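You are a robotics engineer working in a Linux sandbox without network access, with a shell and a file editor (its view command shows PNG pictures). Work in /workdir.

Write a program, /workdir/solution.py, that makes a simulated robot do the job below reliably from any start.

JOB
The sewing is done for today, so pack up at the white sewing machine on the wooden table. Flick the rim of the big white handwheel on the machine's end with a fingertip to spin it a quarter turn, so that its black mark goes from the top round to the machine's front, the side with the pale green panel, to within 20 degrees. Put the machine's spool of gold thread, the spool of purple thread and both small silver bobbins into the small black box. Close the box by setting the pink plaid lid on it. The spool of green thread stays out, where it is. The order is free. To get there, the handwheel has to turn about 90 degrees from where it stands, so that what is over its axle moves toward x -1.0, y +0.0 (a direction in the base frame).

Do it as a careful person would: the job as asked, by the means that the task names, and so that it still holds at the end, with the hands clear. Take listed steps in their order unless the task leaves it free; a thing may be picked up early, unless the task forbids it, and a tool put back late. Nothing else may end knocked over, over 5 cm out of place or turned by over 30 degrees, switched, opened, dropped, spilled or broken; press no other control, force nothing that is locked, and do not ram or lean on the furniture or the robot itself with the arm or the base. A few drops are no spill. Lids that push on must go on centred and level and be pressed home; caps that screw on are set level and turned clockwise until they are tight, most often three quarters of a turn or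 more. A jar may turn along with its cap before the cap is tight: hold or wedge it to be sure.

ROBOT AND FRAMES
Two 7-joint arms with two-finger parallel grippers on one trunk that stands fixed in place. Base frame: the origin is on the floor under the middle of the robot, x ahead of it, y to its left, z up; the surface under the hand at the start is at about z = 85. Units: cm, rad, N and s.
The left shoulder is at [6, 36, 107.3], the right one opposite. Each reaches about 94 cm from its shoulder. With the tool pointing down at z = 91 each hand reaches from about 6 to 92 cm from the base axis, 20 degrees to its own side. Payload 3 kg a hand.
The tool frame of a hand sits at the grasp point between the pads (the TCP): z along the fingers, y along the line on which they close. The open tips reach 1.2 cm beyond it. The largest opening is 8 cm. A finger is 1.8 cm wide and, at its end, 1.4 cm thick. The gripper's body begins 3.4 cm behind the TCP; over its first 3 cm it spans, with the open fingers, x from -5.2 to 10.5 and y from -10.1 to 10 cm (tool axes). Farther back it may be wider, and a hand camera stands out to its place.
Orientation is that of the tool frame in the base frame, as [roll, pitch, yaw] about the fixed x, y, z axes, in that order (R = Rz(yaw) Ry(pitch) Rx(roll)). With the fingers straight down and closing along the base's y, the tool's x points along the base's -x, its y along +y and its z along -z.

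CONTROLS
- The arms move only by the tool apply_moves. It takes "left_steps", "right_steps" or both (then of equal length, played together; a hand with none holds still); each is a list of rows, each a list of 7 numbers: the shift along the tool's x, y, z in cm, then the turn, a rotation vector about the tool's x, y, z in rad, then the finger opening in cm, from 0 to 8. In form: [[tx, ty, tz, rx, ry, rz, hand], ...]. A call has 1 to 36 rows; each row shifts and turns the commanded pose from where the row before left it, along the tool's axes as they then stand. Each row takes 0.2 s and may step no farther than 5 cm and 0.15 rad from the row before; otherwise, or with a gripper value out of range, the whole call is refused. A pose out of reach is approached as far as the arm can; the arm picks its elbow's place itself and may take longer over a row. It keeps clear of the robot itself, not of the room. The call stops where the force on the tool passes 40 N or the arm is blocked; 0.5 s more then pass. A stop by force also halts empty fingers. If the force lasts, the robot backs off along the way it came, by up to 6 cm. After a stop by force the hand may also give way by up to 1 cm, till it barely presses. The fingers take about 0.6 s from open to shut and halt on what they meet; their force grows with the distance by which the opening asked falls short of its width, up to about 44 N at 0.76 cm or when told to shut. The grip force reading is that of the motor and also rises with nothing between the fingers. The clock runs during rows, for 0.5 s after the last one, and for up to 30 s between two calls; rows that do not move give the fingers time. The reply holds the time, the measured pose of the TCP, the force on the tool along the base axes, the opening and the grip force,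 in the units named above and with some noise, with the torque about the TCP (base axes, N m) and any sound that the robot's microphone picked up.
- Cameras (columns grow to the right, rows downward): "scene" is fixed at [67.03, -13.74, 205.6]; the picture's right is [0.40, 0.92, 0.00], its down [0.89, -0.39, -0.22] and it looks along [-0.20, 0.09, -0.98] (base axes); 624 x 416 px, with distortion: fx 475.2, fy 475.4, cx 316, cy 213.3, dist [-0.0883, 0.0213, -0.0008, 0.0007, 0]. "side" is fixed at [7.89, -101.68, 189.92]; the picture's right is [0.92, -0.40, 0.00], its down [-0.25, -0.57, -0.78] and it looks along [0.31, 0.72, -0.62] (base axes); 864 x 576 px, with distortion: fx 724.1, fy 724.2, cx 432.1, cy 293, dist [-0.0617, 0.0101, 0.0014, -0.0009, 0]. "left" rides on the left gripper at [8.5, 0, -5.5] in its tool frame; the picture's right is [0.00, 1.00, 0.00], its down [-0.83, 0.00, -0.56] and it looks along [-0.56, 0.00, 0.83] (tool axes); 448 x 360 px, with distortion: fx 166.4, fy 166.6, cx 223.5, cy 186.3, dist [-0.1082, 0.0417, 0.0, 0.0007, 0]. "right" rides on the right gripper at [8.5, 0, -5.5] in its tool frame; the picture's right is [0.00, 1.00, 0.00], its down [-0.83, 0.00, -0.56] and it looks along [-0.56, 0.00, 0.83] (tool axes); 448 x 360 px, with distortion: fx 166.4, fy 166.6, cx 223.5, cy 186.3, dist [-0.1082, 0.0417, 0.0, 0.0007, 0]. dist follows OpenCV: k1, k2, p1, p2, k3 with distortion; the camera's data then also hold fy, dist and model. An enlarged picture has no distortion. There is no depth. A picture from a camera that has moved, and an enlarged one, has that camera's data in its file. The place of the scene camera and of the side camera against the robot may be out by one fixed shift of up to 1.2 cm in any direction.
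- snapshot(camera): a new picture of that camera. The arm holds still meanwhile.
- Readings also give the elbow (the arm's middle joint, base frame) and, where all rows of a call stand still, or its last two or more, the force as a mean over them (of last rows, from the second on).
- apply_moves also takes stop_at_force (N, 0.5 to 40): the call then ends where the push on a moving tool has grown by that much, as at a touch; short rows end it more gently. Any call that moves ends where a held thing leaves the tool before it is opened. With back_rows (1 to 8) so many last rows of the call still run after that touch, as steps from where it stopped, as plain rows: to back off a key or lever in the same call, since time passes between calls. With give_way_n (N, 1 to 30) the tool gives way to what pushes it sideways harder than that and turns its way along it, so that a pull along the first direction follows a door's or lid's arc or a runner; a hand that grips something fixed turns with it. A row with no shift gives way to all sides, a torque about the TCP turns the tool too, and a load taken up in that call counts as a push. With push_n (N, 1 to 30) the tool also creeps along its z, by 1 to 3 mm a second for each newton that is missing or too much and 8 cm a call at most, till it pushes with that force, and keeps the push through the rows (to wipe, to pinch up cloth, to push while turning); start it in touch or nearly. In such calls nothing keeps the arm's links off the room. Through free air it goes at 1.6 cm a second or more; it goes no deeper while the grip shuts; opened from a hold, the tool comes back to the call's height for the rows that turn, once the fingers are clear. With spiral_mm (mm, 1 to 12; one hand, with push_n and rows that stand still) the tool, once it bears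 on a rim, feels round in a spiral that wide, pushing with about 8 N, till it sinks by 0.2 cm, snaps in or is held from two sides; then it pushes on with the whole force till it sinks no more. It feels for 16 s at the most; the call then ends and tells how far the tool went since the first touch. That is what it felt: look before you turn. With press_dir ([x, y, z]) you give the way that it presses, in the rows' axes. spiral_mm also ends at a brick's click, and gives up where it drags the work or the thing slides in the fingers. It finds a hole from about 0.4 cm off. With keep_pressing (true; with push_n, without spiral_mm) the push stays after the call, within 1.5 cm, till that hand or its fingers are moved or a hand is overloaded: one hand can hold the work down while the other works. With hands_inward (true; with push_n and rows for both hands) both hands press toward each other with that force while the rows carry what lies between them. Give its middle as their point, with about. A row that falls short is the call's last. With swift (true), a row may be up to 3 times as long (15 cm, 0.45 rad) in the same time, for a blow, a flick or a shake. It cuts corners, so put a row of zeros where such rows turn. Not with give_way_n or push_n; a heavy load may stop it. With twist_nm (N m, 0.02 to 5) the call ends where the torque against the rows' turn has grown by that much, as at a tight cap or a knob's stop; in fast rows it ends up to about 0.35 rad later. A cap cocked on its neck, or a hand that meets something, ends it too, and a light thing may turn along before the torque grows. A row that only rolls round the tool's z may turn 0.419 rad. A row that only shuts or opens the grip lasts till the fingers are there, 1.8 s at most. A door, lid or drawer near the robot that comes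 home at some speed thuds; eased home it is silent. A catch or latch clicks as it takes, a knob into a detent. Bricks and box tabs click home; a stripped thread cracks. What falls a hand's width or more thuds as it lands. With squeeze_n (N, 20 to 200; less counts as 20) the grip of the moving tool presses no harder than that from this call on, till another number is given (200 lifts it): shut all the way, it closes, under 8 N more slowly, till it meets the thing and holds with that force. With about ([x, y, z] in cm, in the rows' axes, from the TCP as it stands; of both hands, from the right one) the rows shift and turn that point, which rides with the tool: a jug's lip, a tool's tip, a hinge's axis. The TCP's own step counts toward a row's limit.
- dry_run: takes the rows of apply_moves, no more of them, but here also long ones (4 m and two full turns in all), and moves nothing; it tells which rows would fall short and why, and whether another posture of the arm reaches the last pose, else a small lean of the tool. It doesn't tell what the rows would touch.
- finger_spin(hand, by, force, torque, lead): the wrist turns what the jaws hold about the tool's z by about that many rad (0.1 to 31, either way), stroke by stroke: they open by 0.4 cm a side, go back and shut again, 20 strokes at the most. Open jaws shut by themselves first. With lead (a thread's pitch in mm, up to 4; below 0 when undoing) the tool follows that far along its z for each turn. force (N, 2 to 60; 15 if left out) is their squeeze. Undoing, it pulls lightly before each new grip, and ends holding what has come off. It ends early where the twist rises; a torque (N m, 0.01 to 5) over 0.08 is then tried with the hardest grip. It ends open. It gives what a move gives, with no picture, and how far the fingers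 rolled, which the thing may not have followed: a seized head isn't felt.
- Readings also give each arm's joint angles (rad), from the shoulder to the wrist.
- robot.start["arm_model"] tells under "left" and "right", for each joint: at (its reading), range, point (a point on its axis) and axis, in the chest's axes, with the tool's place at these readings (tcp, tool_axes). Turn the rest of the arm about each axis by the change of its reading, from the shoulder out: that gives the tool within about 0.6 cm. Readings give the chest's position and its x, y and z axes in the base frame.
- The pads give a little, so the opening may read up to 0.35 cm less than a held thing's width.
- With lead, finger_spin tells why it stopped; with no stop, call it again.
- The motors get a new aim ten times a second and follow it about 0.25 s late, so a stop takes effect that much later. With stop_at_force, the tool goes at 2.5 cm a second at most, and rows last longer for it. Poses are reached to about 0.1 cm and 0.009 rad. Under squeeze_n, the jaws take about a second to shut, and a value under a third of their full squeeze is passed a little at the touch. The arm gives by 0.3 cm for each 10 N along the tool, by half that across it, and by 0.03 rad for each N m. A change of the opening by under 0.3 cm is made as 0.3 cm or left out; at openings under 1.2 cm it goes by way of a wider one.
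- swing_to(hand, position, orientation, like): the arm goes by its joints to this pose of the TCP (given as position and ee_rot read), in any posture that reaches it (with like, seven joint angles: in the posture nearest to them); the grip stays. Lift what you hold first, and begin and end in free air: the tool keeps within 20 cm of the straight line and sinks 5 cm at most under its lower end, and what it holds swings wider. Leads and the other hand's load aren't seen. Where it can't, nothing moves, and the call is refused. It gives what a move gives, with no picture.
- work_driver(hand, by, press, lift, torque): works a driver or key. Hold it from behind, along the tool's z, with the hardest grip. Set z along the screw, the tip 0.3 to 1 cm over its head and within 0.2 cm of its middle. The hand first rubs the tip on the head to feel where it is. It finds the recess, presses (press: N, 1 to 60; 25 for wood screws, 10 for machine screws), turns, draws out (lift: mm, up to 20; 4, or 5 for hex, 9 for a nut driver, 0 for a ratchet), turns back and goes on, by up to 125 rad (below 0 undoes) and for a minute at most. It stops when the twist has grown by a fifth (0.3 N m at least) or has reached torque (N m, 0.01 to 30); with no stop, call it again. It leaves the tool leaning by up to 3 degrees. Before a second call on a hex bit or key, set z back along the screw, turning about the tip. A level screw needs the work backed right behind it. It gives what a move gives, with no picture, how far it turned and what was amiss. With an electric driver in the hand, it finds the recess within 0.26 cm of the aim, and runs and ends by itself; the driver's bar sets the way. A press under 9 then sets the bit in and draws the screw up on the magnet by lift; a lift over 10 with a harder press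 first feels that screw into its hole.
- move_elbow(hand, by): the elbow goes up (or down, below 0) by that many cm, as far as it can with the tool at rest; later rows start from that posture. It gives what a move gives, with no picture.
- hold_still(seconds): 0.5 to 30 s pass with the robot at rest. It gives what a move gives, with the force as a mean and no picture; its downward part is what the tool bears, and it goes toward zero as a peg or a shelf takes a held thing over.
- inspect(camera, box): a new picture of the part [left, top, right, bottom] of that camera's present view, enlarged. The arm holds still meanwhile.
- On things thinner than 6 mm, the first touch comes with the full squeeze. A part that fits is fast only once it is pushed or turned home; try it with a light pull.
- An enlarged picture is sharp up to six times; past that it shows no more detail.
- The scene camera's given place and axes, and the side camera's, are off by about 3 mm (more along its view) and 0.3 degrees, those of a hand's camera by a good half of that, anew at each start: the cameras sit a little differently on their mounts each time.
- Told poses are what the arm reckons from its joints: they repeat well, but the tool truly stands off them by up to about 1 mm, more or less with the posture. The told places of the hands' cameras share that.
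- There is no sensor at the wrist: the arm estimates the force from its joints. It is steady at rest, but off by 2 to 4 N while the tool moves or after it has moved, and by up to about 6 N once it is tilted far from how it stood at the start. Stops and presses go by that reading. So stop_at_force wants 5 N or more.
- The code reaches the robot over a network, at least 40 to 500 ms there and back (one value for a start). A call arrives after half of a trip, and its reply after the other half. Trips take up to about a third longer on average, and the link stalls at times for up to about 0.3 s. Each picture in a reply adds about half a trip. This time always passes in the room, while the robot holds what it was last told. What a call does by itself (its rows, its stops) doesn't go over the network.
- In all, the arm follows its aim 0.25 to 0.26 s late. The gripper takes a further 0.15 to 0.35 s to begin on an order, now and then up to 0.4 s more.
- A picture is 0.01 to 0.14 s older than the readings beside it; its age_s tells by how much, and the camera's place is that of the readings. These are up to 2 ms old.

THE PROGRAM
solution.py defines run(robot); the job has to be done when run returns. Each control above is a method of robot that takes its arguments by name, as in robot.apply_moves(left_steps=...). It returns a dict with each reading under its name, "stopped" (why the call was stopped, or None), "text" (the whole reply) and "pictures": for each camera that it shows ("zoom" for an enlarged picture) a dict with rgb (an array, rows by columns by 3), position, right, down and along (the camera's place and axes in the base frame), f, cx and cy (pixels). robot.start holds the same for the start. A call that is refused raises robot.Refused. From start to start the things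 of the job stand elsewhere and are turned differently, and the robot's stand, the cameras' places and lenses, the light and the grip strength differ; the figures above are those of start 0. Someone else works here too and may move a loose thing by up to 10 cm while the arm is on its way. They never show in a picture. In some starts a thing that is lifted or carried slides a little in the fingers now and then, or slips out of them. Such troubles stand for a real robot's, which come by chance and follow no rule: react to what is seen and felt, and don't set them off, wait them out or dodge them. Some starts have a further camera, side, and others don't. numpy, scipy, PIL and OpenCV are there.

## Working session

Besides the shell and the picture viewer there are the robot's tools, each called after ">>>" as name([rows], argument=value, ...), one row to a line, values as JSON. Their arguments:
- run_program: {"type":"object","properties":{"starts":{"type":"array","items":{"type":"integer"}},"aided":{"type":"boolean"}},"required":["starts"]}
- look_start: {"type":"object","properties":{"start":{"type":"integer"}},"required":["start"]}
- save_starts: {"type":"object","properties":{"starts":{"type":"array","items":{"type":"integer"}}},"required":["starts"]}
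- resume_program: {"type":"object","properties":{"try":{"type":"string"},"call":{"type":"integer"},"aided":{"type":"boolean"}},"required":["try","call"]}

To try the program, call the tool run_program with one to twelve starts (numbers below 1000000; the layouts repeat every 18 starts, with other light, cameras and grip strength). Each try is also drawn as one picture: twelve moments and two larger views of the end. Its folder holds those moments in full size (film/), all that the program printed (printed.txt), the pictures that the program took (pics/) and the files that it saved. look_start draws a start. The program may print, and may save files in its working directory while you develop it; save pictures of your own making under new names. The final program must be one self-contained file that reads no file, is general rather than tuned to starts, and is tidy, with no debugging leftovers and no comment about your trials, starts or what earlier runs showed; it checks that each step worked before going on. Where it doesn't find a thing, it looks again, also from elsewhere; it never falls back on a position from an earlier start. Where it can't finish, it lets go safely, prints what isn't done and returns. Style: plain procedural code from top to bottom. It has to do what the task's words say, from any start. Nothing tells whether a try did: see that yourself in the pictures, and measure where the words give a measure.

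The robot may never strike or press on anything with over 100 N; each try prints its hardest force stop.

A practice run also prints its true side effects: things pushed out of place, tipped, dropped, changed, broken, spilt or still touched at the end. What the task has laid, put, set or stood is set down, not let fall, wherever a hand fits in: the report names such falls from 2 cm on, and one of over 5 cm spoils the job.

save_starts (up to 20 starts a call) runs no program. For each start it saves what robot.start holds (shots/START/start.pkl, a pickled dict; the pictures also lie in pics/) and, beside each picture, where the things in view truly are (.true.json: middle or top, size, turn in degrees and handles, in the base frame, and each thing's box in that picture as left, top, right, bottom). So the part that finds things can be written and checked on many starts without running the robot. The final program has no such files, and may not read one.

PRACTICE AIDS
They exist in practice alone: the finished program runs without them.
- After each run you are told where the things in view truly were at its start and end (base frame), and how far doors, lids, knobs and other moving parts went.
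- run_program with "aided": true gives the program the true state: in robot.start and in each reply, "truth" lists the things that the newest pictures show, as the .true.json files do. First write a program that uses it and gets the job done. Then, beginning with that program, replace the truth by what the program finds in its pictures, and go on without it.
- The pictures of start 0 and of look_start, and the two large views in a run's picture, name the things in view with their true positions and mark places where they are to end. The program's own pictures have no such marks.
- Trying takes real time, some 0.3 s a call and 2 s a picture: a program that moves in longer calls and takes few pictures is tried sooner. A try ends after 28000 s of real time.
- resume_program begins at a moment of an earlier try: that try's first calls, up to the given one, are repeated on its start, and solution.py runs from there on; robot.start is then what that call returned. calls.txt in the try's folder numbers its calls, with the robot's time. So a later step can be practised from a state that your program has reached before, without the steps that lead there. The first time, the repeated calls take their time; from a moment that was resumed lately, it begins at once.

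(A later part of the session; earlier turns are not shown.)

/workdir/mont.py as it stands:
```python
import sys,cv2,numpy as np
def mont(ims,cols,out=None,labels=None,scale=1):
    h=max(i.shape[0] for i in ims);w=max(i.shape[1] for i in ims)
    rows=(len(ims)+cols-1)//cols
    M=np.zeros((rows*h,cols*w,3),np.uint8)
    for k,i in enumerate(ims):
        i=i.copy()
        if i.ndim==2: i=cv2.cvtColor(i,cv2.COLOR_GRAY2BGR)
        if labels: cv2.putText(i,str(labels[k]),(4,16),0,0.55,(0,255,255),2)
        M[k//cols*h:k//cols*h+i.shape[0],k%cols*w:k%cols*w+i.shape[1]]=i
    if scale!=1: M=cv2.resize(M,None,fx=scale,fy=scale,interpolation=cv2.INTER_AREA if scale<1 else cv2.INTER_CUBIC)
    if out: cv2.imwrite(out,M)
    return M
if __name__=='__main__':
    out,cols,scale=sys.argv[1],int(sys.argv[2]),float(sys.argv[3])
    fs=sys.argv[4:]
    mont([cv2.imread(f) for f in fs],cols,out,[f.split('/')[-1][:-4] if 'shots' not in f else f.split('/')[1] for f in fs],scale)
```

View /workdir/v/a.png

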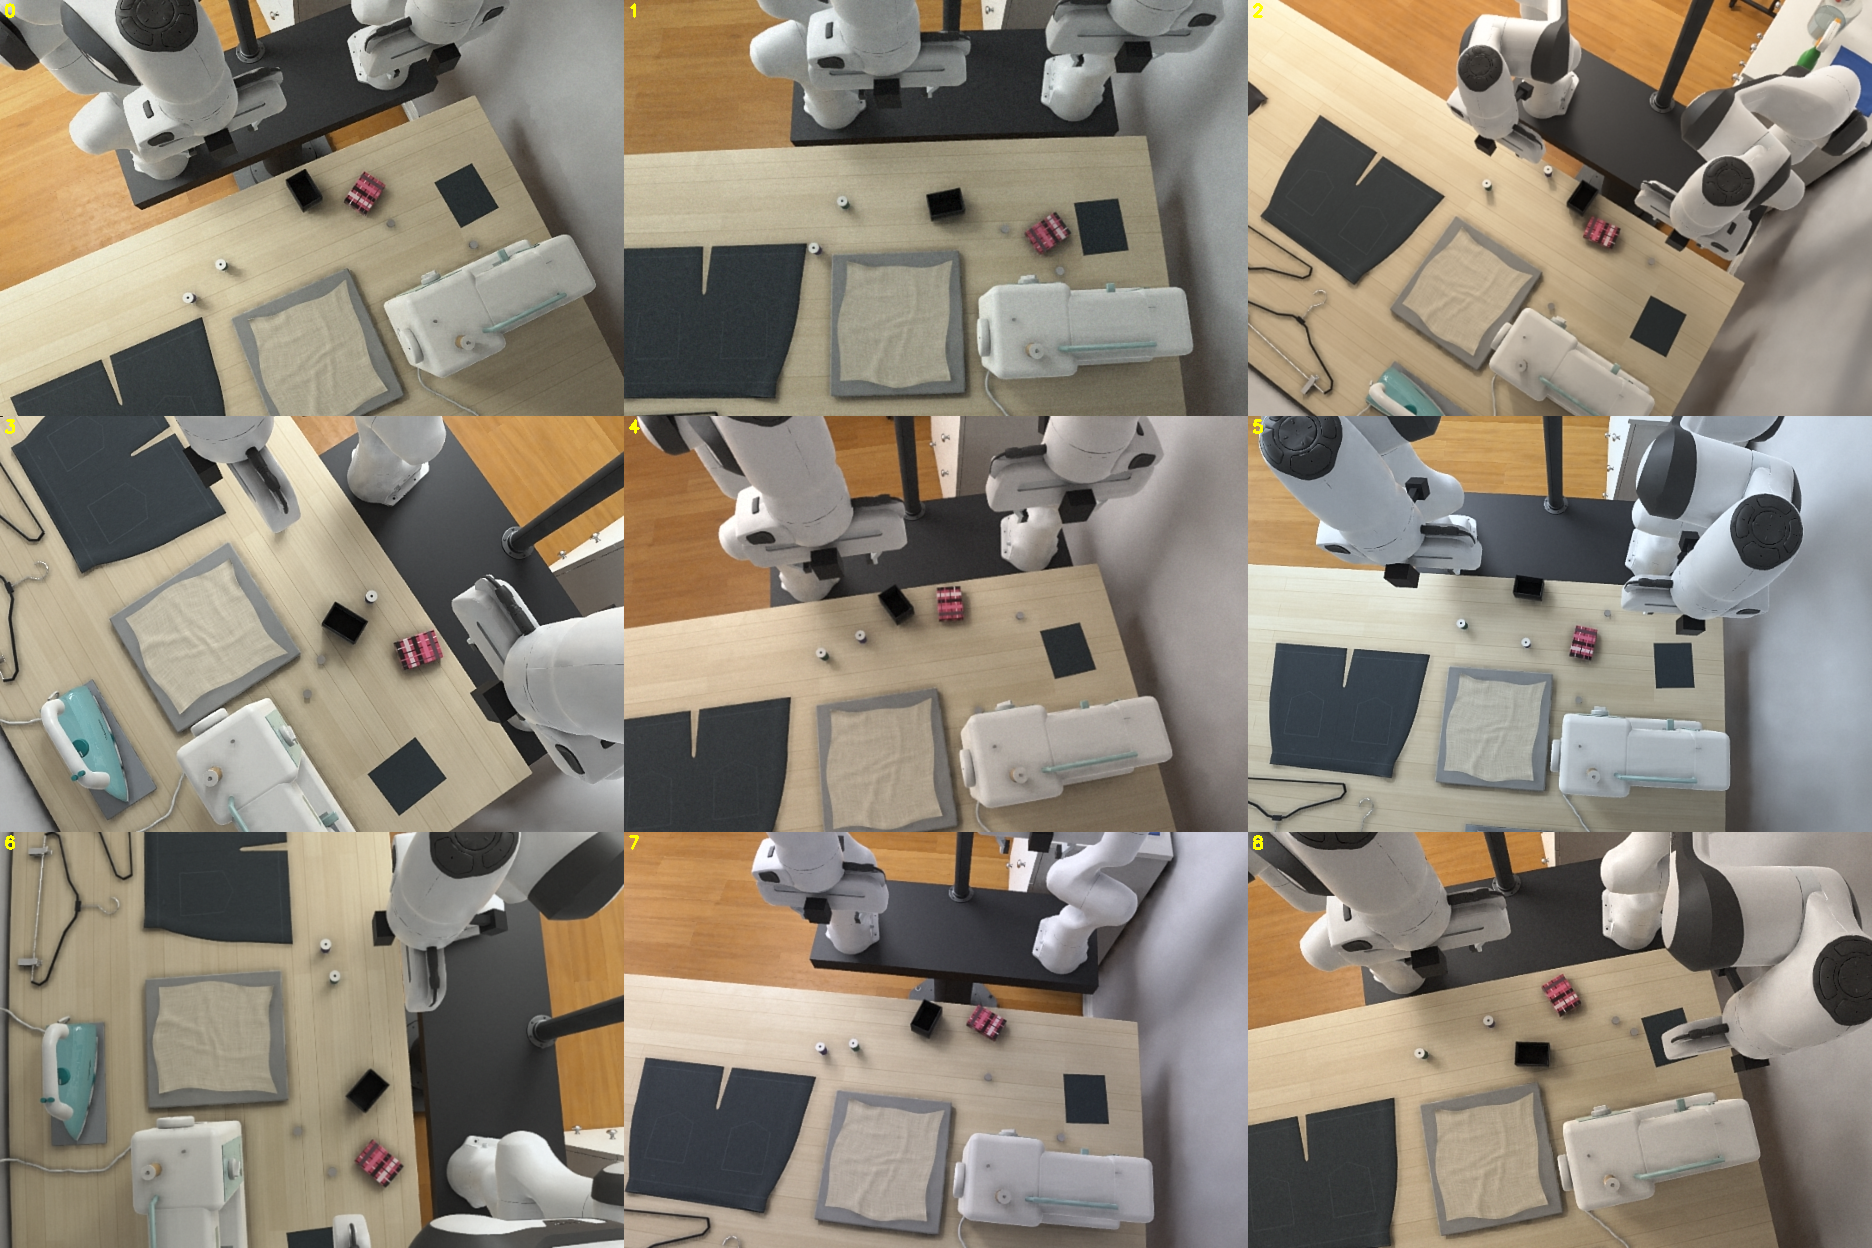

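View /workdir/v/b.png

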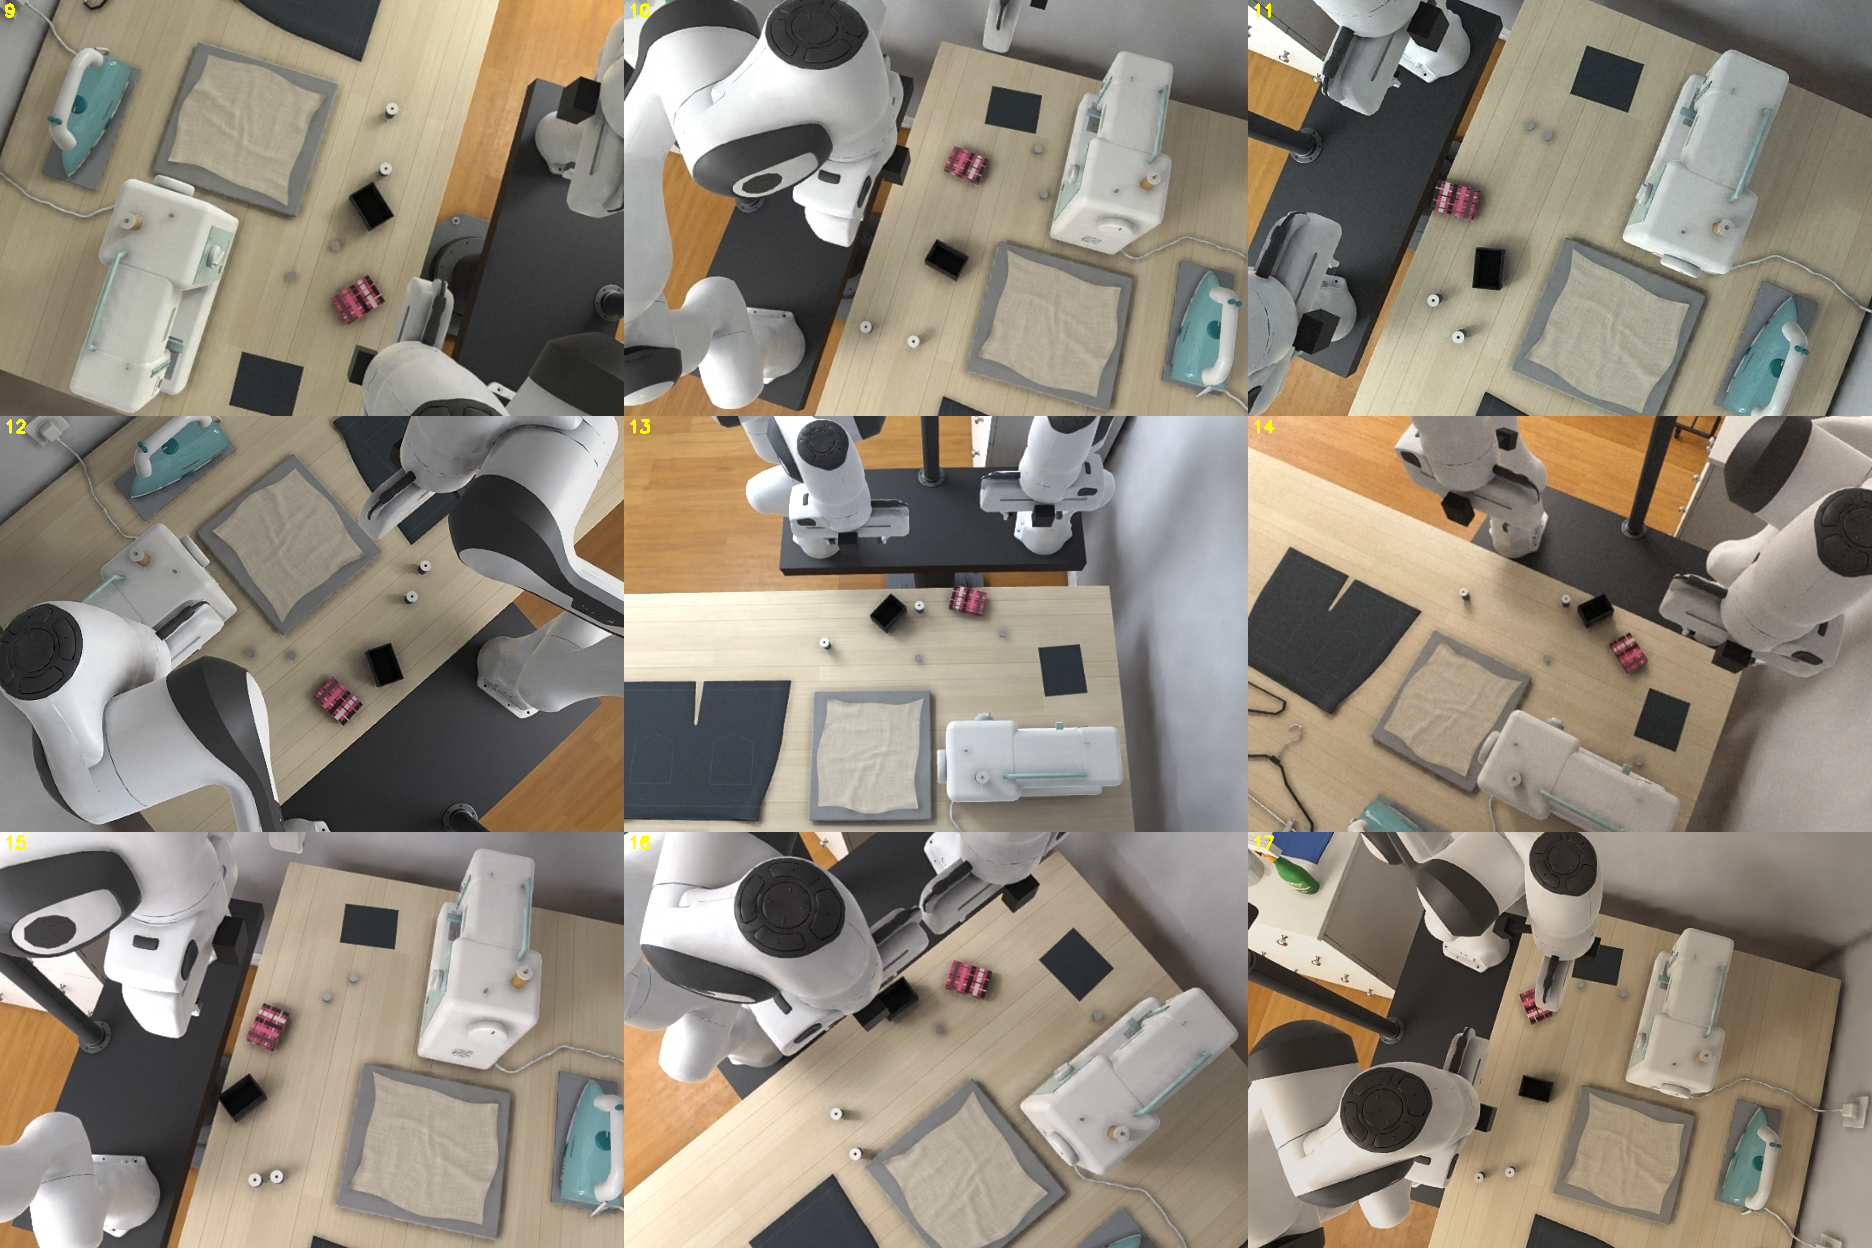

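```bash
cd /workdir; cat > solution.py <<'E'
import numpy as np, json, pickle
def proj(p,P):
    d=np.array(P)-p['position']; z=d@p['along']
    return p['cx']+p['f']*(d@p['right'])/z, p['cy']+p['f']*(d@p['down'])/z
def run(robot):
    s=robot.start
    print(s.keys())
    print(json.dumps(s['truth'])[:3000])
    T=s['truth']
    T=T['things'] if isinstance(T,dict) else T
    for t in T:
        if t['name'] in ('handwheel','black pin box','plaid box lid','bobbin','gold topstitching thread','thread spool'):
            for cam in ('side','scene'):
                u,v=proj(s['pictures'][cam],t['centre'])
                h=40 if cam=='side' else 32
                r=robot.inspect(camera=cam,box=[int(u-h*1.5),int(v-h),int(u+h*1.5),int(v+h)])
                print(t['name'],cam,r['text'],{k:{a:(b if a!='rgb' else b.shape) for a,b in p.items()} for k,p in r['pictures'].items()})
    r=robot.apply_moves(right_steps=[[0,0,2,0,0,0,8]]*3)
    print(r['text'],r.keys(),r['pictures'].keys())
    r=robot.snapshot(camera='right')
    print(r['text'],r.keys(),r['pictures'].keys())
    r=robot.inspect(camera='right',box=[200,60,350,180])
    print(r['text'],{k:{a:(b if a!='rgb' else b.shape) for a,b in p.items()} for k,p in r['pictures'].items()})
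    r=robot.dry_run(right_steps=[[-80,0,30,0,0,0,8]])
    print(r)
E
```

```text
(no output)
```

>>> run_program(starts=[0], aided=true)

```text
start 0: the program ran to its end; ended at 11 s after 18 calls; force stops 0; side effects: none; picture: runs/002_start0/film.png
truly, at the start (base frame, cm): handwheel middle [79.0, 1.9, 109.0], turned to -0.0 degrees (shut 0.0, open 360.0); bobbin middle [65.6, 31.3, 85.6], turned 40.0 degrees; black pin box middle [35.5, -3.4, 87.6], turned 7.0 degrees; bobbin middle [51.9, 14.0, 85.6], turned 64.0 degrees; gold topstitching thread middle [81.5, 10.0, 116.6], turned -90.0 degrees; thread spool middle [49.5, -40.4, 87.1], turned 118.0 degrees; plaid box lid middle [42.1, 10.9, 86.2], turned 122.0 degrees
truly, at the end (base frame, cm): handwheel middle [79.0, 1.9, 109.0], turned to -0.0 degrees (shut 0.0, open 360.0); bobbin middle [65.6, 31.3, 85.6], turned 40.0 degrees; black pin box middle [35.5, -3.4, 87.6], turned 7.0 degrees; bobbin middle [51.9, 14.0, 85.6], turned 64.0 degrees; gold topstitching thread middle [81.5, 10.0, 116.6], turned -90.0 degrees; thread spool middle [49.5, -40.4, 87.1], turned 118.0 degrees; plaid box lid middle [42.1, 10.9, 86.2], turned 122.0 degrees
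truly, parts that move: handwheel turns from 0 (shut) to 360 (open) degrees: -0 at the start, -0 to -0 on the way, -0 at the end

right_joint angles: [0.347, -0.443, 0.141, 1.726, 0.063, 1.854, 0.492]
right_elbow: [-0.2, -36.98, 139.4]
right joints allow a turn about the tool's z of: [1.745, -5.236]
chest position: [0.02, 0.01, 107.28]
chest axes: [[1.0, 0.0, -0.0001], [0.0, 1.0, -0.0001], [0.0001, 0.0001, 1.0]] dict_keys(['stopped', 'text', 'time', 'left_position', 'left_ee_rot', 'left_ft_force', 'left_torque', 'left_grip_width', 'left_finger_force', 'left_joint angles', 'left_elbow', 'right_position', 'right_ee_rot', 'right_ft_force', 'right_torque', 'right_grip_width', 'right_finger_force', 'right_joint angles', 'right_elbow', "right joints allow a turn about the tool's z of", 'chest position', 'chest axes', 'truth', 'pictures']) dict_keys([])
taken dict_keys(['stopped', 'text', 'taken', 'truth', 'pictures']) dict_keys(['right'])
2.77 times; it has an f, cx and cy of its own {'zoom': {'position': array([ 29.13, -16.04, 142.71]), 'right': array([3.e-04, 1.e+00, 5.e-04]), 'down': array([ 8.271e-01, -5.000e-04,  5.620e-01]), 'along': array([ 5.620e-01,  2.000e-04, -8.271e-01]), 'f': 461.1, 'cx': 70.5, 'cy': 375.7, 'age_s': 0.044, 'rgb': (358, 448, 3)}}
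{'stopped': None, 'text': 'right hand would fall short: row 1 (row 1: the arm is stretched; short by 47.3 cm and 0.0 rad; no clear posture reaches the last pose from here)', 'right hand would fall short': 'row 1 (row 1: the arm is stretched; short by 47.3 cm and 0.0 rad; no clear posture reaches the last pose from here)', 'truth': [{'name': 'handwheel', 'centre': [79.0, 1.9, 109.0], 'handles': [[79.0, 1.8, 109.0]], 'moves': 'turns', 'axis': [0.0, -1.0, 0.0], 'pivot': [79.0, 2.0, 109.0], 'now': -0.0, 'shut_open': [0.0, 360.0]}, {'name': 'bobbin', 'centre': [65.6, 31.3, 85.6], 'size': [2.0, 2.0, 1.2], 'yaw': 40.0, 'tilt': 0, 'foot_top_z': [85.0, 86.2]}, {'name': 'black pin box', 'centre': [35.5, -3.4, 87.6], 'size': [8.8, 6.0, 5.2], 'yaw': 7.0, 'tilt': 0, 'foot_top_z': [85.0, 90.2]}, {'name': 'bobbin', 'centre': [51.9, 14.0, 85.6], 'size': [2.0, 2.0, 1.2], 'yaw': 64.0, 'tilt': 0, 'foot_top_z': [85.0, 86.2]}, {'name': 'gold topstitching thread', 'centre': [81.5, 10.0, 116.6], 'size': [2.6, 2.6, 4.2], 'yaw': -90.0, 'tilt': 0, 'foot_top_z': [114.5, 118.7]}, {'name': 'thread spool', 'centre': [49.5, -40.4, 87.1], 'size': [2.6, 2.6, 4.2], 'yaw': 118.0, 'tilt': 0, 'foot_top_z': [85.0, 89.2]}, {'name': 'plaid box lid', 'centre': [42.1, 10.9, 86.2], 'size': [9.6, 6.8, 2.4], 'yaw': 122.0, 'tilt': 0, 'foot_top_z': [85.0, 87.4]}], 'pictures': {}}
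```

```bash
cd /workdir; ls runs/002_start0 runs/002_start0/pics; cat runs/002_start0/calls.txt; python3 -c "
import cv2,glob
for f in sorted(glob.glob('runs/002_start0/pics/*.png')): print(f,cv2.imread(f).shape)"; python3 mont.py v/a.png 3 0.75 $(ls runs/002_start0/pics/*zoom*.png | head -14)
```

```text
runs/002_start0:
calls.txt
film
film.png
pics
printed.txt
solution.py

runs/002_start0/pics:
000_left.json
000_left.png
000_right.json
000_right.png
000_scene.json
000_scene.png
000_side.json
000_side.png
001_zoom.json
001_zoom.png
002_zoom.json
002_zoom.png
003_zoom.json
003_zoom.png
004_zoom.json
004_zoom.png
005_zoom.json
005_zoom.png
006_zoom.json
006_zoom.png
007_zoom.json
007_zoom.png
008_zoom.json
008_zoom.png
009_zoom.json
009_zoom.png
010_zoom.json
010_zoom.png
012_zoom.json
012_zoom.png
013_zoom.json
013_zoom.png
014_zoom.json
014_zoom.png
015_zoom.json
015_zoom.png
017_right.json
017_right.png
018_zoom.json
018_zoom.png
1 0.4 s inspect
2 1.1 s inspect
3 1.6 s inspect
4 2.2 s inspect
5 2.8 s inspect
6 3.3 s inspect
7 3.8 s inspect
8 4.4 s inspect
9 4.9 s inspect
10 5.5 s inspect
11 6.0 s inspect
12 6.5 s inspect
13 7.0 s inspect
14 7.5 s inspect
15 9.2 s apply_moves
16 9.6 s snapshot
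17 10.0 s inspect
18 10.6 s dry_run
runs/002_start0/pics/000_left.png (360, 448, 3)
runs/002_start0/pics/000_right.png (360, 448, 3)
runs/002_start0/pics/000_scene.png (416, 624, 3)
runs/002_start0/pics/000_side.png (576, 864, 3)
runs/002_start0/pics/001_zoom.png (576, 864, 3)
runs/002_start0/pics/002_zoom.png (414, 624, 3)
runs/002_start0/pics/003_zoom.png (576, 864, 3)
runs/002_start0/pics/004_zoom.png (414, 624, 3)
runs/002_start0/pics/005_zoom.png (576, 864, 3)
runs/002_start0/pics/006_zoom.png (414, 624, 3)
runs/002_start0/pics/007_zoom.png (576, 864, 3)
runs/002_start0/pics/008_zoom.png (414, 624, 3)
runs/002_start0/pics/009_zoom.png (576, 864, 3)
runs/002_start0/pics/010_zoom.png (414, 624, 3)
runs/002_start0/pics/012_zoom.png (576, 864, 3)
runs/002_start0/pics/013_zoom.png (414, 624, 3)
runs/002_start0/pics/014_zoom.png (576, 864, 3)
runs/002_start0/pics/015_zoom.png (414, 624, 3)
runs/002_start0/pics/017_right.png (360, 448, 3)
runs/002_start0/pics/018_zoom.png (358, 448, 3)
```

View /workdir/v/a.png

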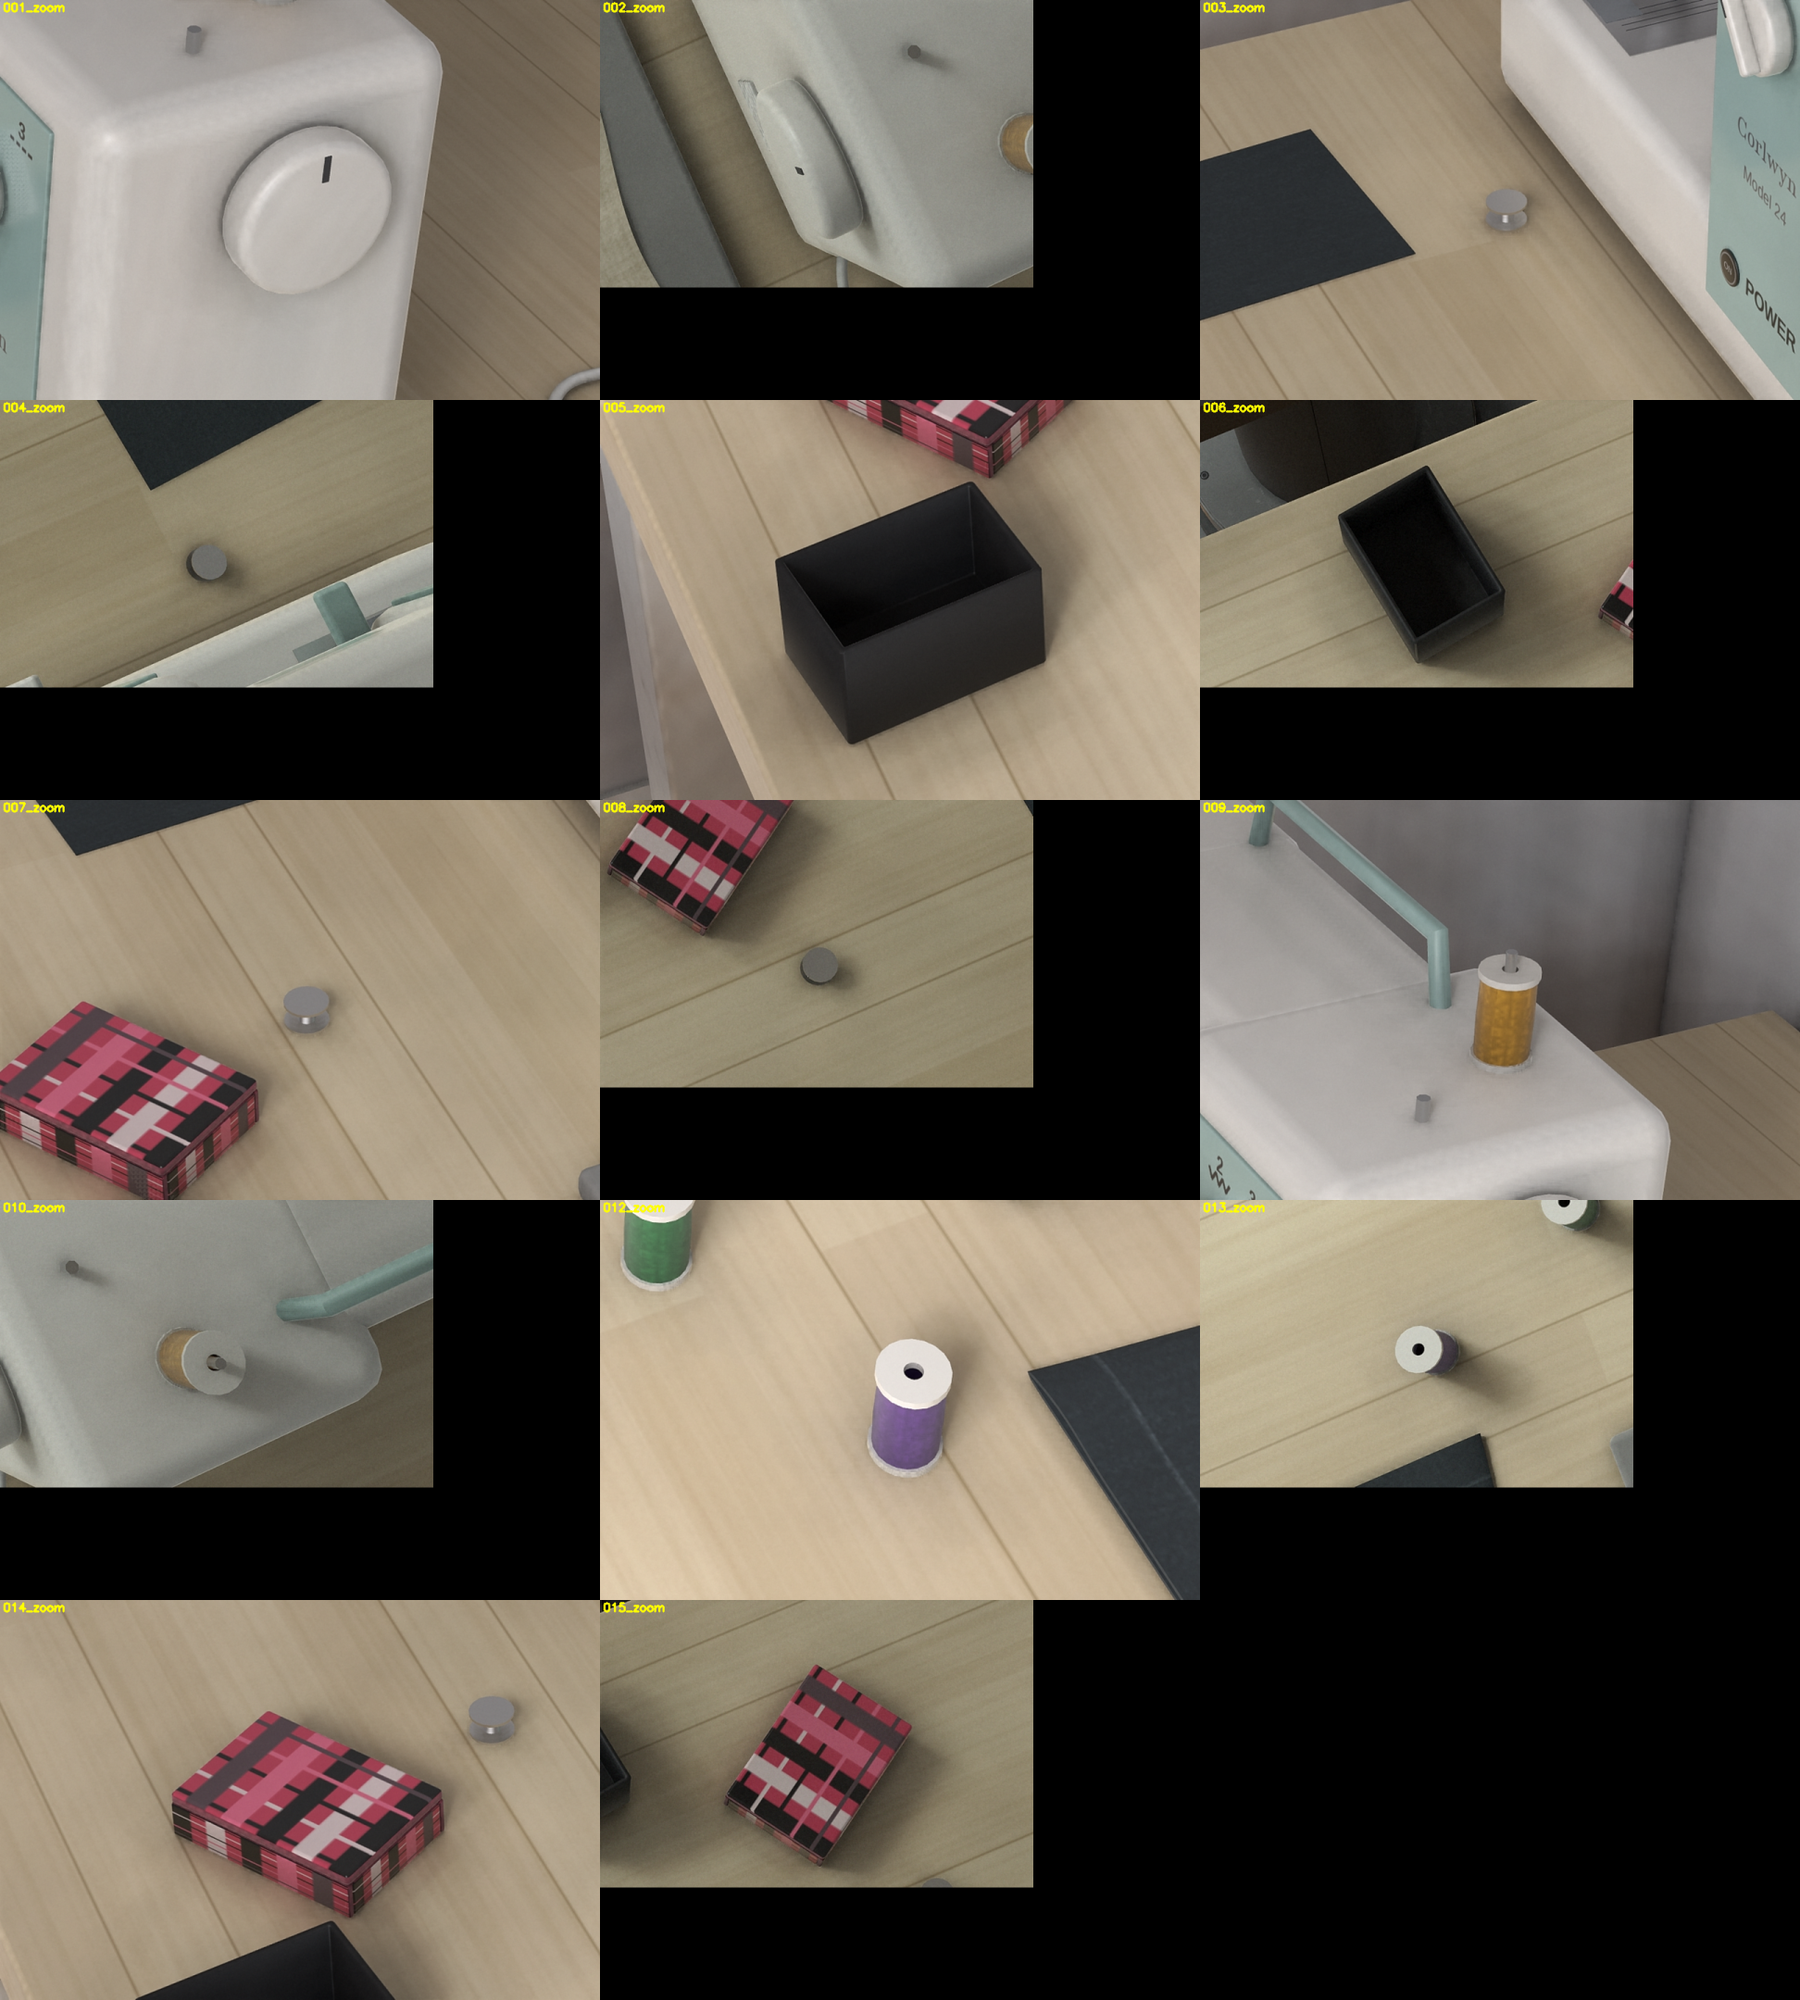

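```bash
cd /workdir; mkdir -p dev; cat > dev/base.py <<'E'
import numpy as np, cv2, pickle, json
from scipy.spatial.transform import Rotation as Rot
from scipy import optimize, ndimage
S={}
def unit(v):
    v=np.asarray(v,float); return v/np.linalg.norm(v)
def rot(v): return Rot.from_rotvec(np.asarray(v,float)).as_matrix()
def axes(z,x):
    z=unit(z); x=np.asarray(x,float); x=unit(x-(x@z)*z); return np.column_stack([x,np.cross(z,x),z])
def down(yaw=0,tilt=0,toward=0):
    """yaw 0: camera toward robot; tilt: tips lean toward azimuth"""
    R=rot([0,0,yaw])@np.diag([-1.,1,-1])
    return rot(tilt*np.array([np.sin(toward),-np.cos(toward),0]))@R
def note(r):
    if 'left_position' in r: S['r']=r
    return r
def pose(h):
    r=S['r']; return np.array(r[h+'_position'],float),Rot.from_euler('xyz',r[h+'_ee_rot']).as_matrix()
def fk(h,q):
    m=S['model'][h]; R=np.eye(3); t=np.zeros(3); P=[];A=[]
    for i in range(7):
        a=R@np.array(m['axis'][i]); p=R@np.array(m['point'][i])+t
        P.append(p);A.append(a)
        Q=rot(unit(a)*(q[i]-m['at'][i])); R=Q@R; t=Q@(t-p)+p
    c=S['chest']
    return R@np.array(m['tcp'])+t+c, R@np.array(m['tool_axes']).T, np.array(P)+c, np.array(A)
def ik(h,p,R,q,n=60):
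    q=np.array(q,float); lim=np.array(S['model'][h]['range'])
    for _ in range(n):
        t,Q,P,A=fk(h,q)
        e=np.r_[(p-t)/30,Rot.from_matrix(R@Q.T).as_rotvec()]
        if np.linalg.norm(e)<1e-3: break
        J=np.vstack([np.cross(A,t-P).T/30,A.T])
        d=J.T@np.linalg.solve(J@J.T+0.003*np.eye(6),e)
        q=np.clip(q+d*min(1,0.3/np.abs(d).max()),lim[:,0],lim[:,1])
    return q,np.linalg.norm(e)
def init(robot,start=None):
    s=start or robot.start
    S['robot']=robot; S['r']=s
    if 'arm_model' in s: S['model']=s['arm_model']
    S['chest']=np.array(s['chest position']); S['grip']={h:min(8,s[h+'_grip_width']) for h in('left','right')}
def rows_to(p0,R0,p1,R1,g,step=4.0,turn=0.12,n=None):
    w=Rot.from_matrix(R0.T@R1).as_rotvec()
    n=n or max(1,int(np.ceil(max(np.linalg.norm(p1-p0)/step,np.linalg.norm(w)/turn))))
    out=[]
    for i in range(n):
        R=R0@rot(w*i/n)
        out.append([*map(float,R.T@(p1-p0)/n),*map(float,w/n),float(g)])
    return out
def play(h,rows,**kw):
    for i in range(0,len(rows),36):
        r=note(S['robot'].apply_moves(**{h+'_steps':rows[i:i+36]},**kw))
        if r['stopped']: print('STOP',h,r['stopped']); break
    return r
def go(h,p,R=None,g=None,step=4.0,fine=False,**kw):
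    if g is not None: S['grip'][h]=g
    p=np.array(p,float); p0,R0=pose(h)
    if R is None: R=R0
    r=play(h,rows_to(p0,R0,p,R,S['grip'][h],step),**kw)
    if fine and not r['stopped']:
        p0,R0=pose(h)
        if np.linalg.norm(p-p0)>0.05: r=play(h,rows_to(p0,R0,p,R,S['grip'][h],step),**kw)
    return r
def grip(h,g,**kw):
    S['grip'][h]=g
    return play(h,[[0,0,0,0,0,0,g]],**kw)
def proj(p,P):
    d=np.array(P,float)-p['position']; z=d@p['along']
    x=(d@p['right'])/z;y=(d@p['down'])/z
    if 'dist' in p:
        k1,k2,p1,p2,k3=p['dist']; r2=x*x+y*y; k=1+k1*r2+k2*r2*r2
        x,y=x*k+2*p1*x*y+p2*(r2+2*x*x),y*k+p1*(r2+2*y*y)+2*p2*x*y
    return np.stack([p['cx']+p['f']*x,p['cy']+p.get('fy',p['f'])*y],-1)
def snap(c):
    r=S['robot'].snapshot(camera=c); S['truth']=r.get('truth'); return r['pictures'][c]
def zoom(c,pic,P,half):
    u,v=proj(pic,P); H,W=pic['rgb'].shape[:2]
    z=(np.array(P)-pic['position'])@pic['along']
    hh=min(max(pic['f']*half/z,H/12),H/2); hw=hh*W/H
    u=np.clip(u,hw,W-hw);v=np.clip(v,hh,H-hh)
    r=S['robot'].inspect(camera=c,box=[int(u-hw),int(v-hh),int(u+hw),int(v+hh)]); S['truth']=r.get('truth')
    return r['pictures']['zoom']
def true(name,T=None):
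    return [t for t in (T or S['truth']) if t['name'].startswith(name)]
def show(h,tag=''):
    r=S['r']; print(tag,h,'t',r['time'],'p',r[h+'_position'],'rot',r[h+'_ee_rot'],'F',r[h+'_ft_force'],'w',r[h+'_grip_width'],'gf',r[h+'_finger_force'],'q',r[h+'_joint angles'],'el',r[h+'_elbow'],r['stopped'])
def load(path):
    d=json.load(open(path+'.json')); d={k:(np.array(v,float) if isinstance(v,list) else v) for k,v in d.items()}
    d['rgb']=cv2.imread(path+'.png')[:,:,::-1].copy(); return d
def ray(p,uv):
    uv=np.array(uv,float); x=(uv[...,0]-p['cx'])/p['f']; y=(uv[...,1]-p['cy'])/p.get('fy',p['f'])
    if 'dist' in p:
        o=cv2.undistortPoints(np.stack([x,y],-1).reshape(-1,1,2),np.eye(3),np.array(p['dist'])).reshape(uv.shape); x,y=o[...,0],o[...,1]
    return x[...,None]*p['right']+y[...,None]*p['down']+p['along']
def hit(p,uv,ax,val):
    d=ray(p,uv); return p['position']+d*((val-p['position'][ax])/d[...,ax])[...,None]
E
cat > dev/t1.py <<'E'
exec(open('dev/base.py').read())
s=pickle.load(open('shots/0/start.pkl','rb')); init(None,s)
np.set_printoptions(precision=2,suppress=True)
D=np.radians
for h in('left','right'):
    q0=s[h+'_joint angles']; print(fk(h,q0)[:2])
def path(h,p,R):
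    q=np.array(s[h+'_joint angles']); p0,R0=pose(h); w=Rot.from_matrix(R0.T@R).as_rotvec()
    for k in np.linspace(0,1,12): q,e=ik(h,p0+(np.array(p)-p0)*k,R0@rot(w*k),q)
    return q,e
for W in ([84,6.9,109],[74,16.9,109],[69,-3.1,109]):
  W=np.array(W)
  for name,off,z,x in [('front',[-3.5,0,0],[1,.7,0],[0,-1,0]),('front camup',[-3.5,0,0],[1,.7,0],[0,0,1]),('front camdown',[-3.5,0,0],[1,.7,0],[0,0,-1]),('top',[0,0,3.5],[0.3,.7,-0.7],[0,-1,0]),('top2',[0,0,3.5],[0.7,.5,-0.6],[0,-1,0]),('45',[-2.5,0,2.5],[0.6,.6,-0.6],[0,-1,0]),('axial',[0,0,4.5],[0,1,0],[0,0,1]),('axial',[-4.5,0,0],[0,1,0],[-1,0,0])]:
    print(W,name,*path('right',W+off,axes(z,x)))
E
python3 dev/t1.py
```

```text
(array([ 37.71,  16.19, 142.12]), array([[-1., -0., -0.],
       [-0.,  1.,  0.],
       [ 0.,  0., -1.]]))
(array([ 37.76, -16.07, 143.24]), array([[-1.,  0., -0.],
       [ 0.,  1., -0.],
       [ 0., -0., -1.]]))
[ 84.    6.9 109. ] front [-0.27  1.3   1.35  1.21 -2.86  0.3   0.37] 0.31475703412426803
[ 84.    6.9 109. ] front camup [0.46 0.71 0.08 1.28 2.86 0.43 0.15] 0.06229722220602189
[ 84.    6.9 109. ] front camdown [ 0.63  0.98 -0.29  1.29 -0.21 -0.58  0.4 ] 0.1946900058578514
[ 84.    6.9 109. ] top [ 0.33  1.03  0.25  0.61  0.42  0.92 -1.49] 0.00043598527332628246
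[ 84.    6.9 109. ] top2 [ 0.24  0.83  0.38  1.14 -0.28  0.26 -1.2 ] 6.344727599175262e-05
[ 84.    6.9 109. ] 45 [ 0.19  0.76  0.46  1.3   0.08  0.23 -1.51] 3.4001257390072575e-05
[ 84.    6.9 109. ] axial [0.22 1.34 0.6  0.31 0.99 1.17 1.54] 0.04303385735394204
[ 84.    6.9 109. ] axial [ 0.27  0.94  0.11  1.02  1.62  1.23 -0.41] 8.26565834346618e-05
[ 74.   16.9 109. ] front [ 0.42  0.64  0.34  1.46 -2.86  0.52  1.22] 0.10856167062153625
[ 74.   16.9 109. ] front camup [ 0.75  0.61 -0.07  1.45  2.86  0.49 -0.1 ] 0.4416343530528795
[ 74.   16.9 109. ] front camdown [-0.16  1.05  1.18  1.49 -2.86  0.6   2.08] 0.139845941386099
[ 74.   16.9 109. ] top [ 0.4   0.75  0.35  1.15  0.35  0.59 -1.38] 5.359123834220569e-05
[ 74.   16.9 109. ] top2 [ 0.41  0.7   0.3   1.32 -0.65  0.21 -0.69] 2.6386152787873378e-05
[ 74.   16.9 109. ] 45 [ 0.35  0.65  0.39  1.47 -0.35  0.12 -0.96] 1.537330671247471e-05
[ 74.   16.9 109. ] axial [0.36 0.85 0.24 1.08 1.6  1.02 1.17] 0.0007358115335398726
[ 74.   16.9 109. ] axial [ 0.41  0.73  0.17  1.35  1.76  1.06 -0.59] 0.0006332690160826159
[ 69.   -3.1 109. ] front [-0.02  0.18  0.51  2.16 -2.86  0.74  1.61] 0.47005528695664606
[ 69.   -3.1 109. ] front camup [0.43 0.16 0.05 2.14 2.86 0.74 0.13] 0.09313772610750619
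[ 69.   -3.1 109. ] front camdown [-0.28  0.63  0.83  2.29 -0.15 -0.58 -0.38] 0.657803764941841
[ 69.   -3.1 109. ] top [ 0.57  0.24 -0.17  1.82  1.01  0.68 -2.  ] 0.00043149873597324995
[ 69.   -3.1 109. ] top2 [ 0.07  0.24  0.52  2.02  0.72 -0.06 -2.02] 0.0008170560879071641
[ 69.   -3.1 109. ] 45 [ 0.75  0.17 -0.19  1.99  1.38  0.21 -2.53] 0.00025955717397098556
[ 69.   -3.1 109. ] axial [0.21 0.42 0.01 1.73 1.69 1.39 0.98] 8.657038985484538e-05
[ 69.   -3.1 109. ] axial [ 0.41  0.37 -0.2   1.93  1.77  1.45 -0.72] 0.0002404081025114024
```

```bash
cd /workdir; cat > dev/e1.py <<'E'
def run(robot):
    init(robot); T=robot.start['truth']; D=np.radians
    W=np.array(true('handwheel',T)[0]['centre']); B=np.array(true('black',T)[0]['centre'])
    go('right',[55,-30,125],axes([0,1,-0.7],[-1,0,0]),g=0); show('right')
    # camera on the wheel's axis
    R=axes([-np.sin(D(34)),np.cos(D(34)),0],[-1,0,0])
    R=axes([0,1,0],[-1,0,0])
    go('right',W+[0,-20,0],R); show('right')
    p=snap('right'); zoom('right',p,W,6); zoom('right',p,W+[0,4,5],14)
    go('right',W+[8.5,-14,0],R); show('right')
    p=snap('right'); zoom('right',p,W,6)
    go('right',W+[-4.6,-3,0],R); show('right')
    p=snap('right'); zoom('right',p,W,6)
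    s=robot.start['pictures']
    zoom('scene',s['scene'],W+[-2,-3,0],8); zoom('side',s['side'],W+[-2,-3,0],8)
    go('right',W+[-4.6,-20,0],R)
    go('right',[45,-35,125],down(0),g=8)
    # camera straight over the box
    R=down(0,D(34),np.pi)
    c=B+[0,0,22]; go('left',c-R@np.array([8.5,0,-5.5]),R); show('left')
    p=snap('left'); zoom('left',p,B,6)
    go('left',B+[0,0,10],down(D(7-90)),g=2.6); show('left')
    p=snap('left'); zoom('left',p,B,7);zoom('side',s['side'],B+[0,0,10],9)
E
cat dev/base.py dev/e1.py > solution.py
```

```text
(no output)
```

>>> run_program(starts=[0], aided=true)

```text
start 0: the program ran to its end; ended at 31 s after 22 calls; force stops 0; side effects: none; picture: runs/003_start0/film.png
truly, at the start (base frame, cm): handwheel middle [79.0, 1.9, 109.0], turned to -0.0 degrees (shut 0.0, open 360.0); bobbin middle [65.6, 31.3, 85.6], turned 40.0 degrees; black pin box middle [35.5, -3.4, 87.6], turned 7.0 degrees; bobbin middle [51.9, 14.0, 85.6], turned 64.0 degrees; gold topstitching thread middle [81.5, 10.0, 116.6], turned -90.0 degrees; thread spool middle [49.5, -40.4, 87.1], turned 118.0 degrees; plaid box lid middle [42.1, 10.9, 86.2], turned 122.0 degrees
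truly, at the end (base frame, cm): handwheel middle [79.0, 1.9, 109.0], turned to -0.0 degrees (shut 0.0, open 360.0); bobbin middle [65.6, 31.3, 85.6], turned 40.0 degrees; black pin box middle [35.5, -3.4, 87.6], turned 7.0 degrees; bobbin middle [51.9, 14.0, 85.6], turned 64.0 degrees; gold topstitching thread middle [81.5, 10.0, 116.6], turned -90.0 degrees; thread spool middle [49.5, -40.4, 87.1], turned 118.0 degrees; plaid box lid middle [42.1, 10.9, 86.2], turned 122.0 degrees; thread spool middle [45.0, -30.0, 87.1], turned -90.0 degrees; stitch dial middle [68.5, 11.7, 107.2], turned to -40.0 degrees (shut -40.0, open 40.0); sewing machine power key middle [69.3, 14.5, 92.5], slid to -0.0 (shut 0.0, open 0.2); felt pressing board middle [75.0, -17.0, 85.8], turned -90.0 degrees; linen square middle [75.3, -17.3, 86.7], its own corners [[60.5, -2.8, 86.7], [60.1, -29.0, 87.4], [88.4, -30.5, 86.7], [89.1, -4.4, 87.1]], 100% lying open; denim offcut middle [53.0, 36.0, 85.1], its own corners [[45.6, 41.5, 85.1], [46.4, 29.5, 85.1], [60.4, 30.5, 85.1], [59.6, 42.5, 85.1]], 100% lying open
truly, parts that move: handwheel turns from 0 (shut) to 360 (open) degrees: -0 at the start, -0 to -0 on the way, -0 at the end; stitch dial turns from -40 (shut) to 40 (open) degrees: -40 at the start, -40 to -40 on the way, -40 at the end; iron heat dial turns from 0 (shut) to 270 (open) degrees: 0 at the start, 0 to 0 on the way, 0 at the end; sewing machine power key slides from 0 (shut) to 2 (open) mm: -0 at the start, -0 to -0 on the way, -0 at the end; presser foot lever turns from 0 (shut) to 45 (open) degrees: 0 at the start, 0 to 0 on the way, 0 at the end; presser foot slides from 0 (shut) to 10 (open) mm: 0 at the start, 0 to 0 on the way, 0 at the end
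 right t 3.6 p [55.03, -29.94, 125.07] rot [2.178, 0.003, -3.14] F [1.3, -1.1, -3.5] w 0.0 gf 32.3 q [0.298, -0.206, -0.469, 1.99, 0.855, 1.55, -0.276] el [7.79, -39.29, 139.7] None
 right t 6.9 p [78.97, -18.28, 108.98] rot [1.578, -0.003, -3.14] F [0.2, -2.9, -4.2] w 0.0 gf 32.0 q [0.162, 0.78, -0.314, 1.318, 1.726, 1.731, -0.494] el [33.9, -33.99, 124.19] None
 right t 10.4 p [86.53, -12.8, 108.98] rot [1.571, 0.002, 3.14] F [0.6, -1.5, -2.4] w 0.0 gf 32.6 q [0.094, 1.297, -0.25, 0.436, 1.812, 1.581, -0.152] el [38.58, -35.01, 108.11] None
 right t 13.6 p [74.43, -1.07, 109.06] rot [1.566, 0.002, 3.136] F [-0.8, -1.7, -3.1] w 0.0 gf 32.4 q [0.253, 0.654, -0.031, 1.484, 1.717, 1.389, -0.579] el [30.99, -29.81, 127.41] None
 left t 25.2 p [39.46, -3.4, 100.33] rot [3.14, -0.592, 3.138] F [-2.8, 0.2, 1.1] w 8.0 gf 0.1 q [0.41, 0.255, 0.34, 1.922, 0.311, 1.436, 0.641] el [19.1, 27.3, 135.88] None
 left t 29.6 p [35.59, -3.34, 97.62] rot [-3.138, 0.002, 1.693] F [-0.9, 0.2, 1.5] w 2.62 gf 0.1 q [0.464, -0.038, 0.461, 2.375, 0.03, 0.801, -0.545] el [9.9, 30.0, 139.2] None
```

```bash
cd /workdir; ls runs/003_start0/pics/*.png | xargs -n1 basename | tr '\n' ' '; python3 - <<'E'
import cv2,glob
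from mont import mont
fs=[f for f in sorted(glob.glob('runs/003_start0/pics/*.png')) if '000_' not in f]
ims=[cv2.imread(f) for f in fs]
ims=[cv2.resize(i,(448,int(448*i.shape[0]/i.shape[1]))) for i in ims]
mont(ims,4,'v/a.png',[f.split('/')[-1][:-4] for f in fs])
E
```

```text
000_left.png 000_right.png 000_scene.png 000_side.png 004_right.png 005_zoom.png 006_zoom.png 008_right.png 009_zoom.png 012_right.png 013_zoom.png 014_zoom.png 015_zoom.png 020_left.png 021_zoom.png 024_left.png 025_zoom.png 026_zoom.png 
```

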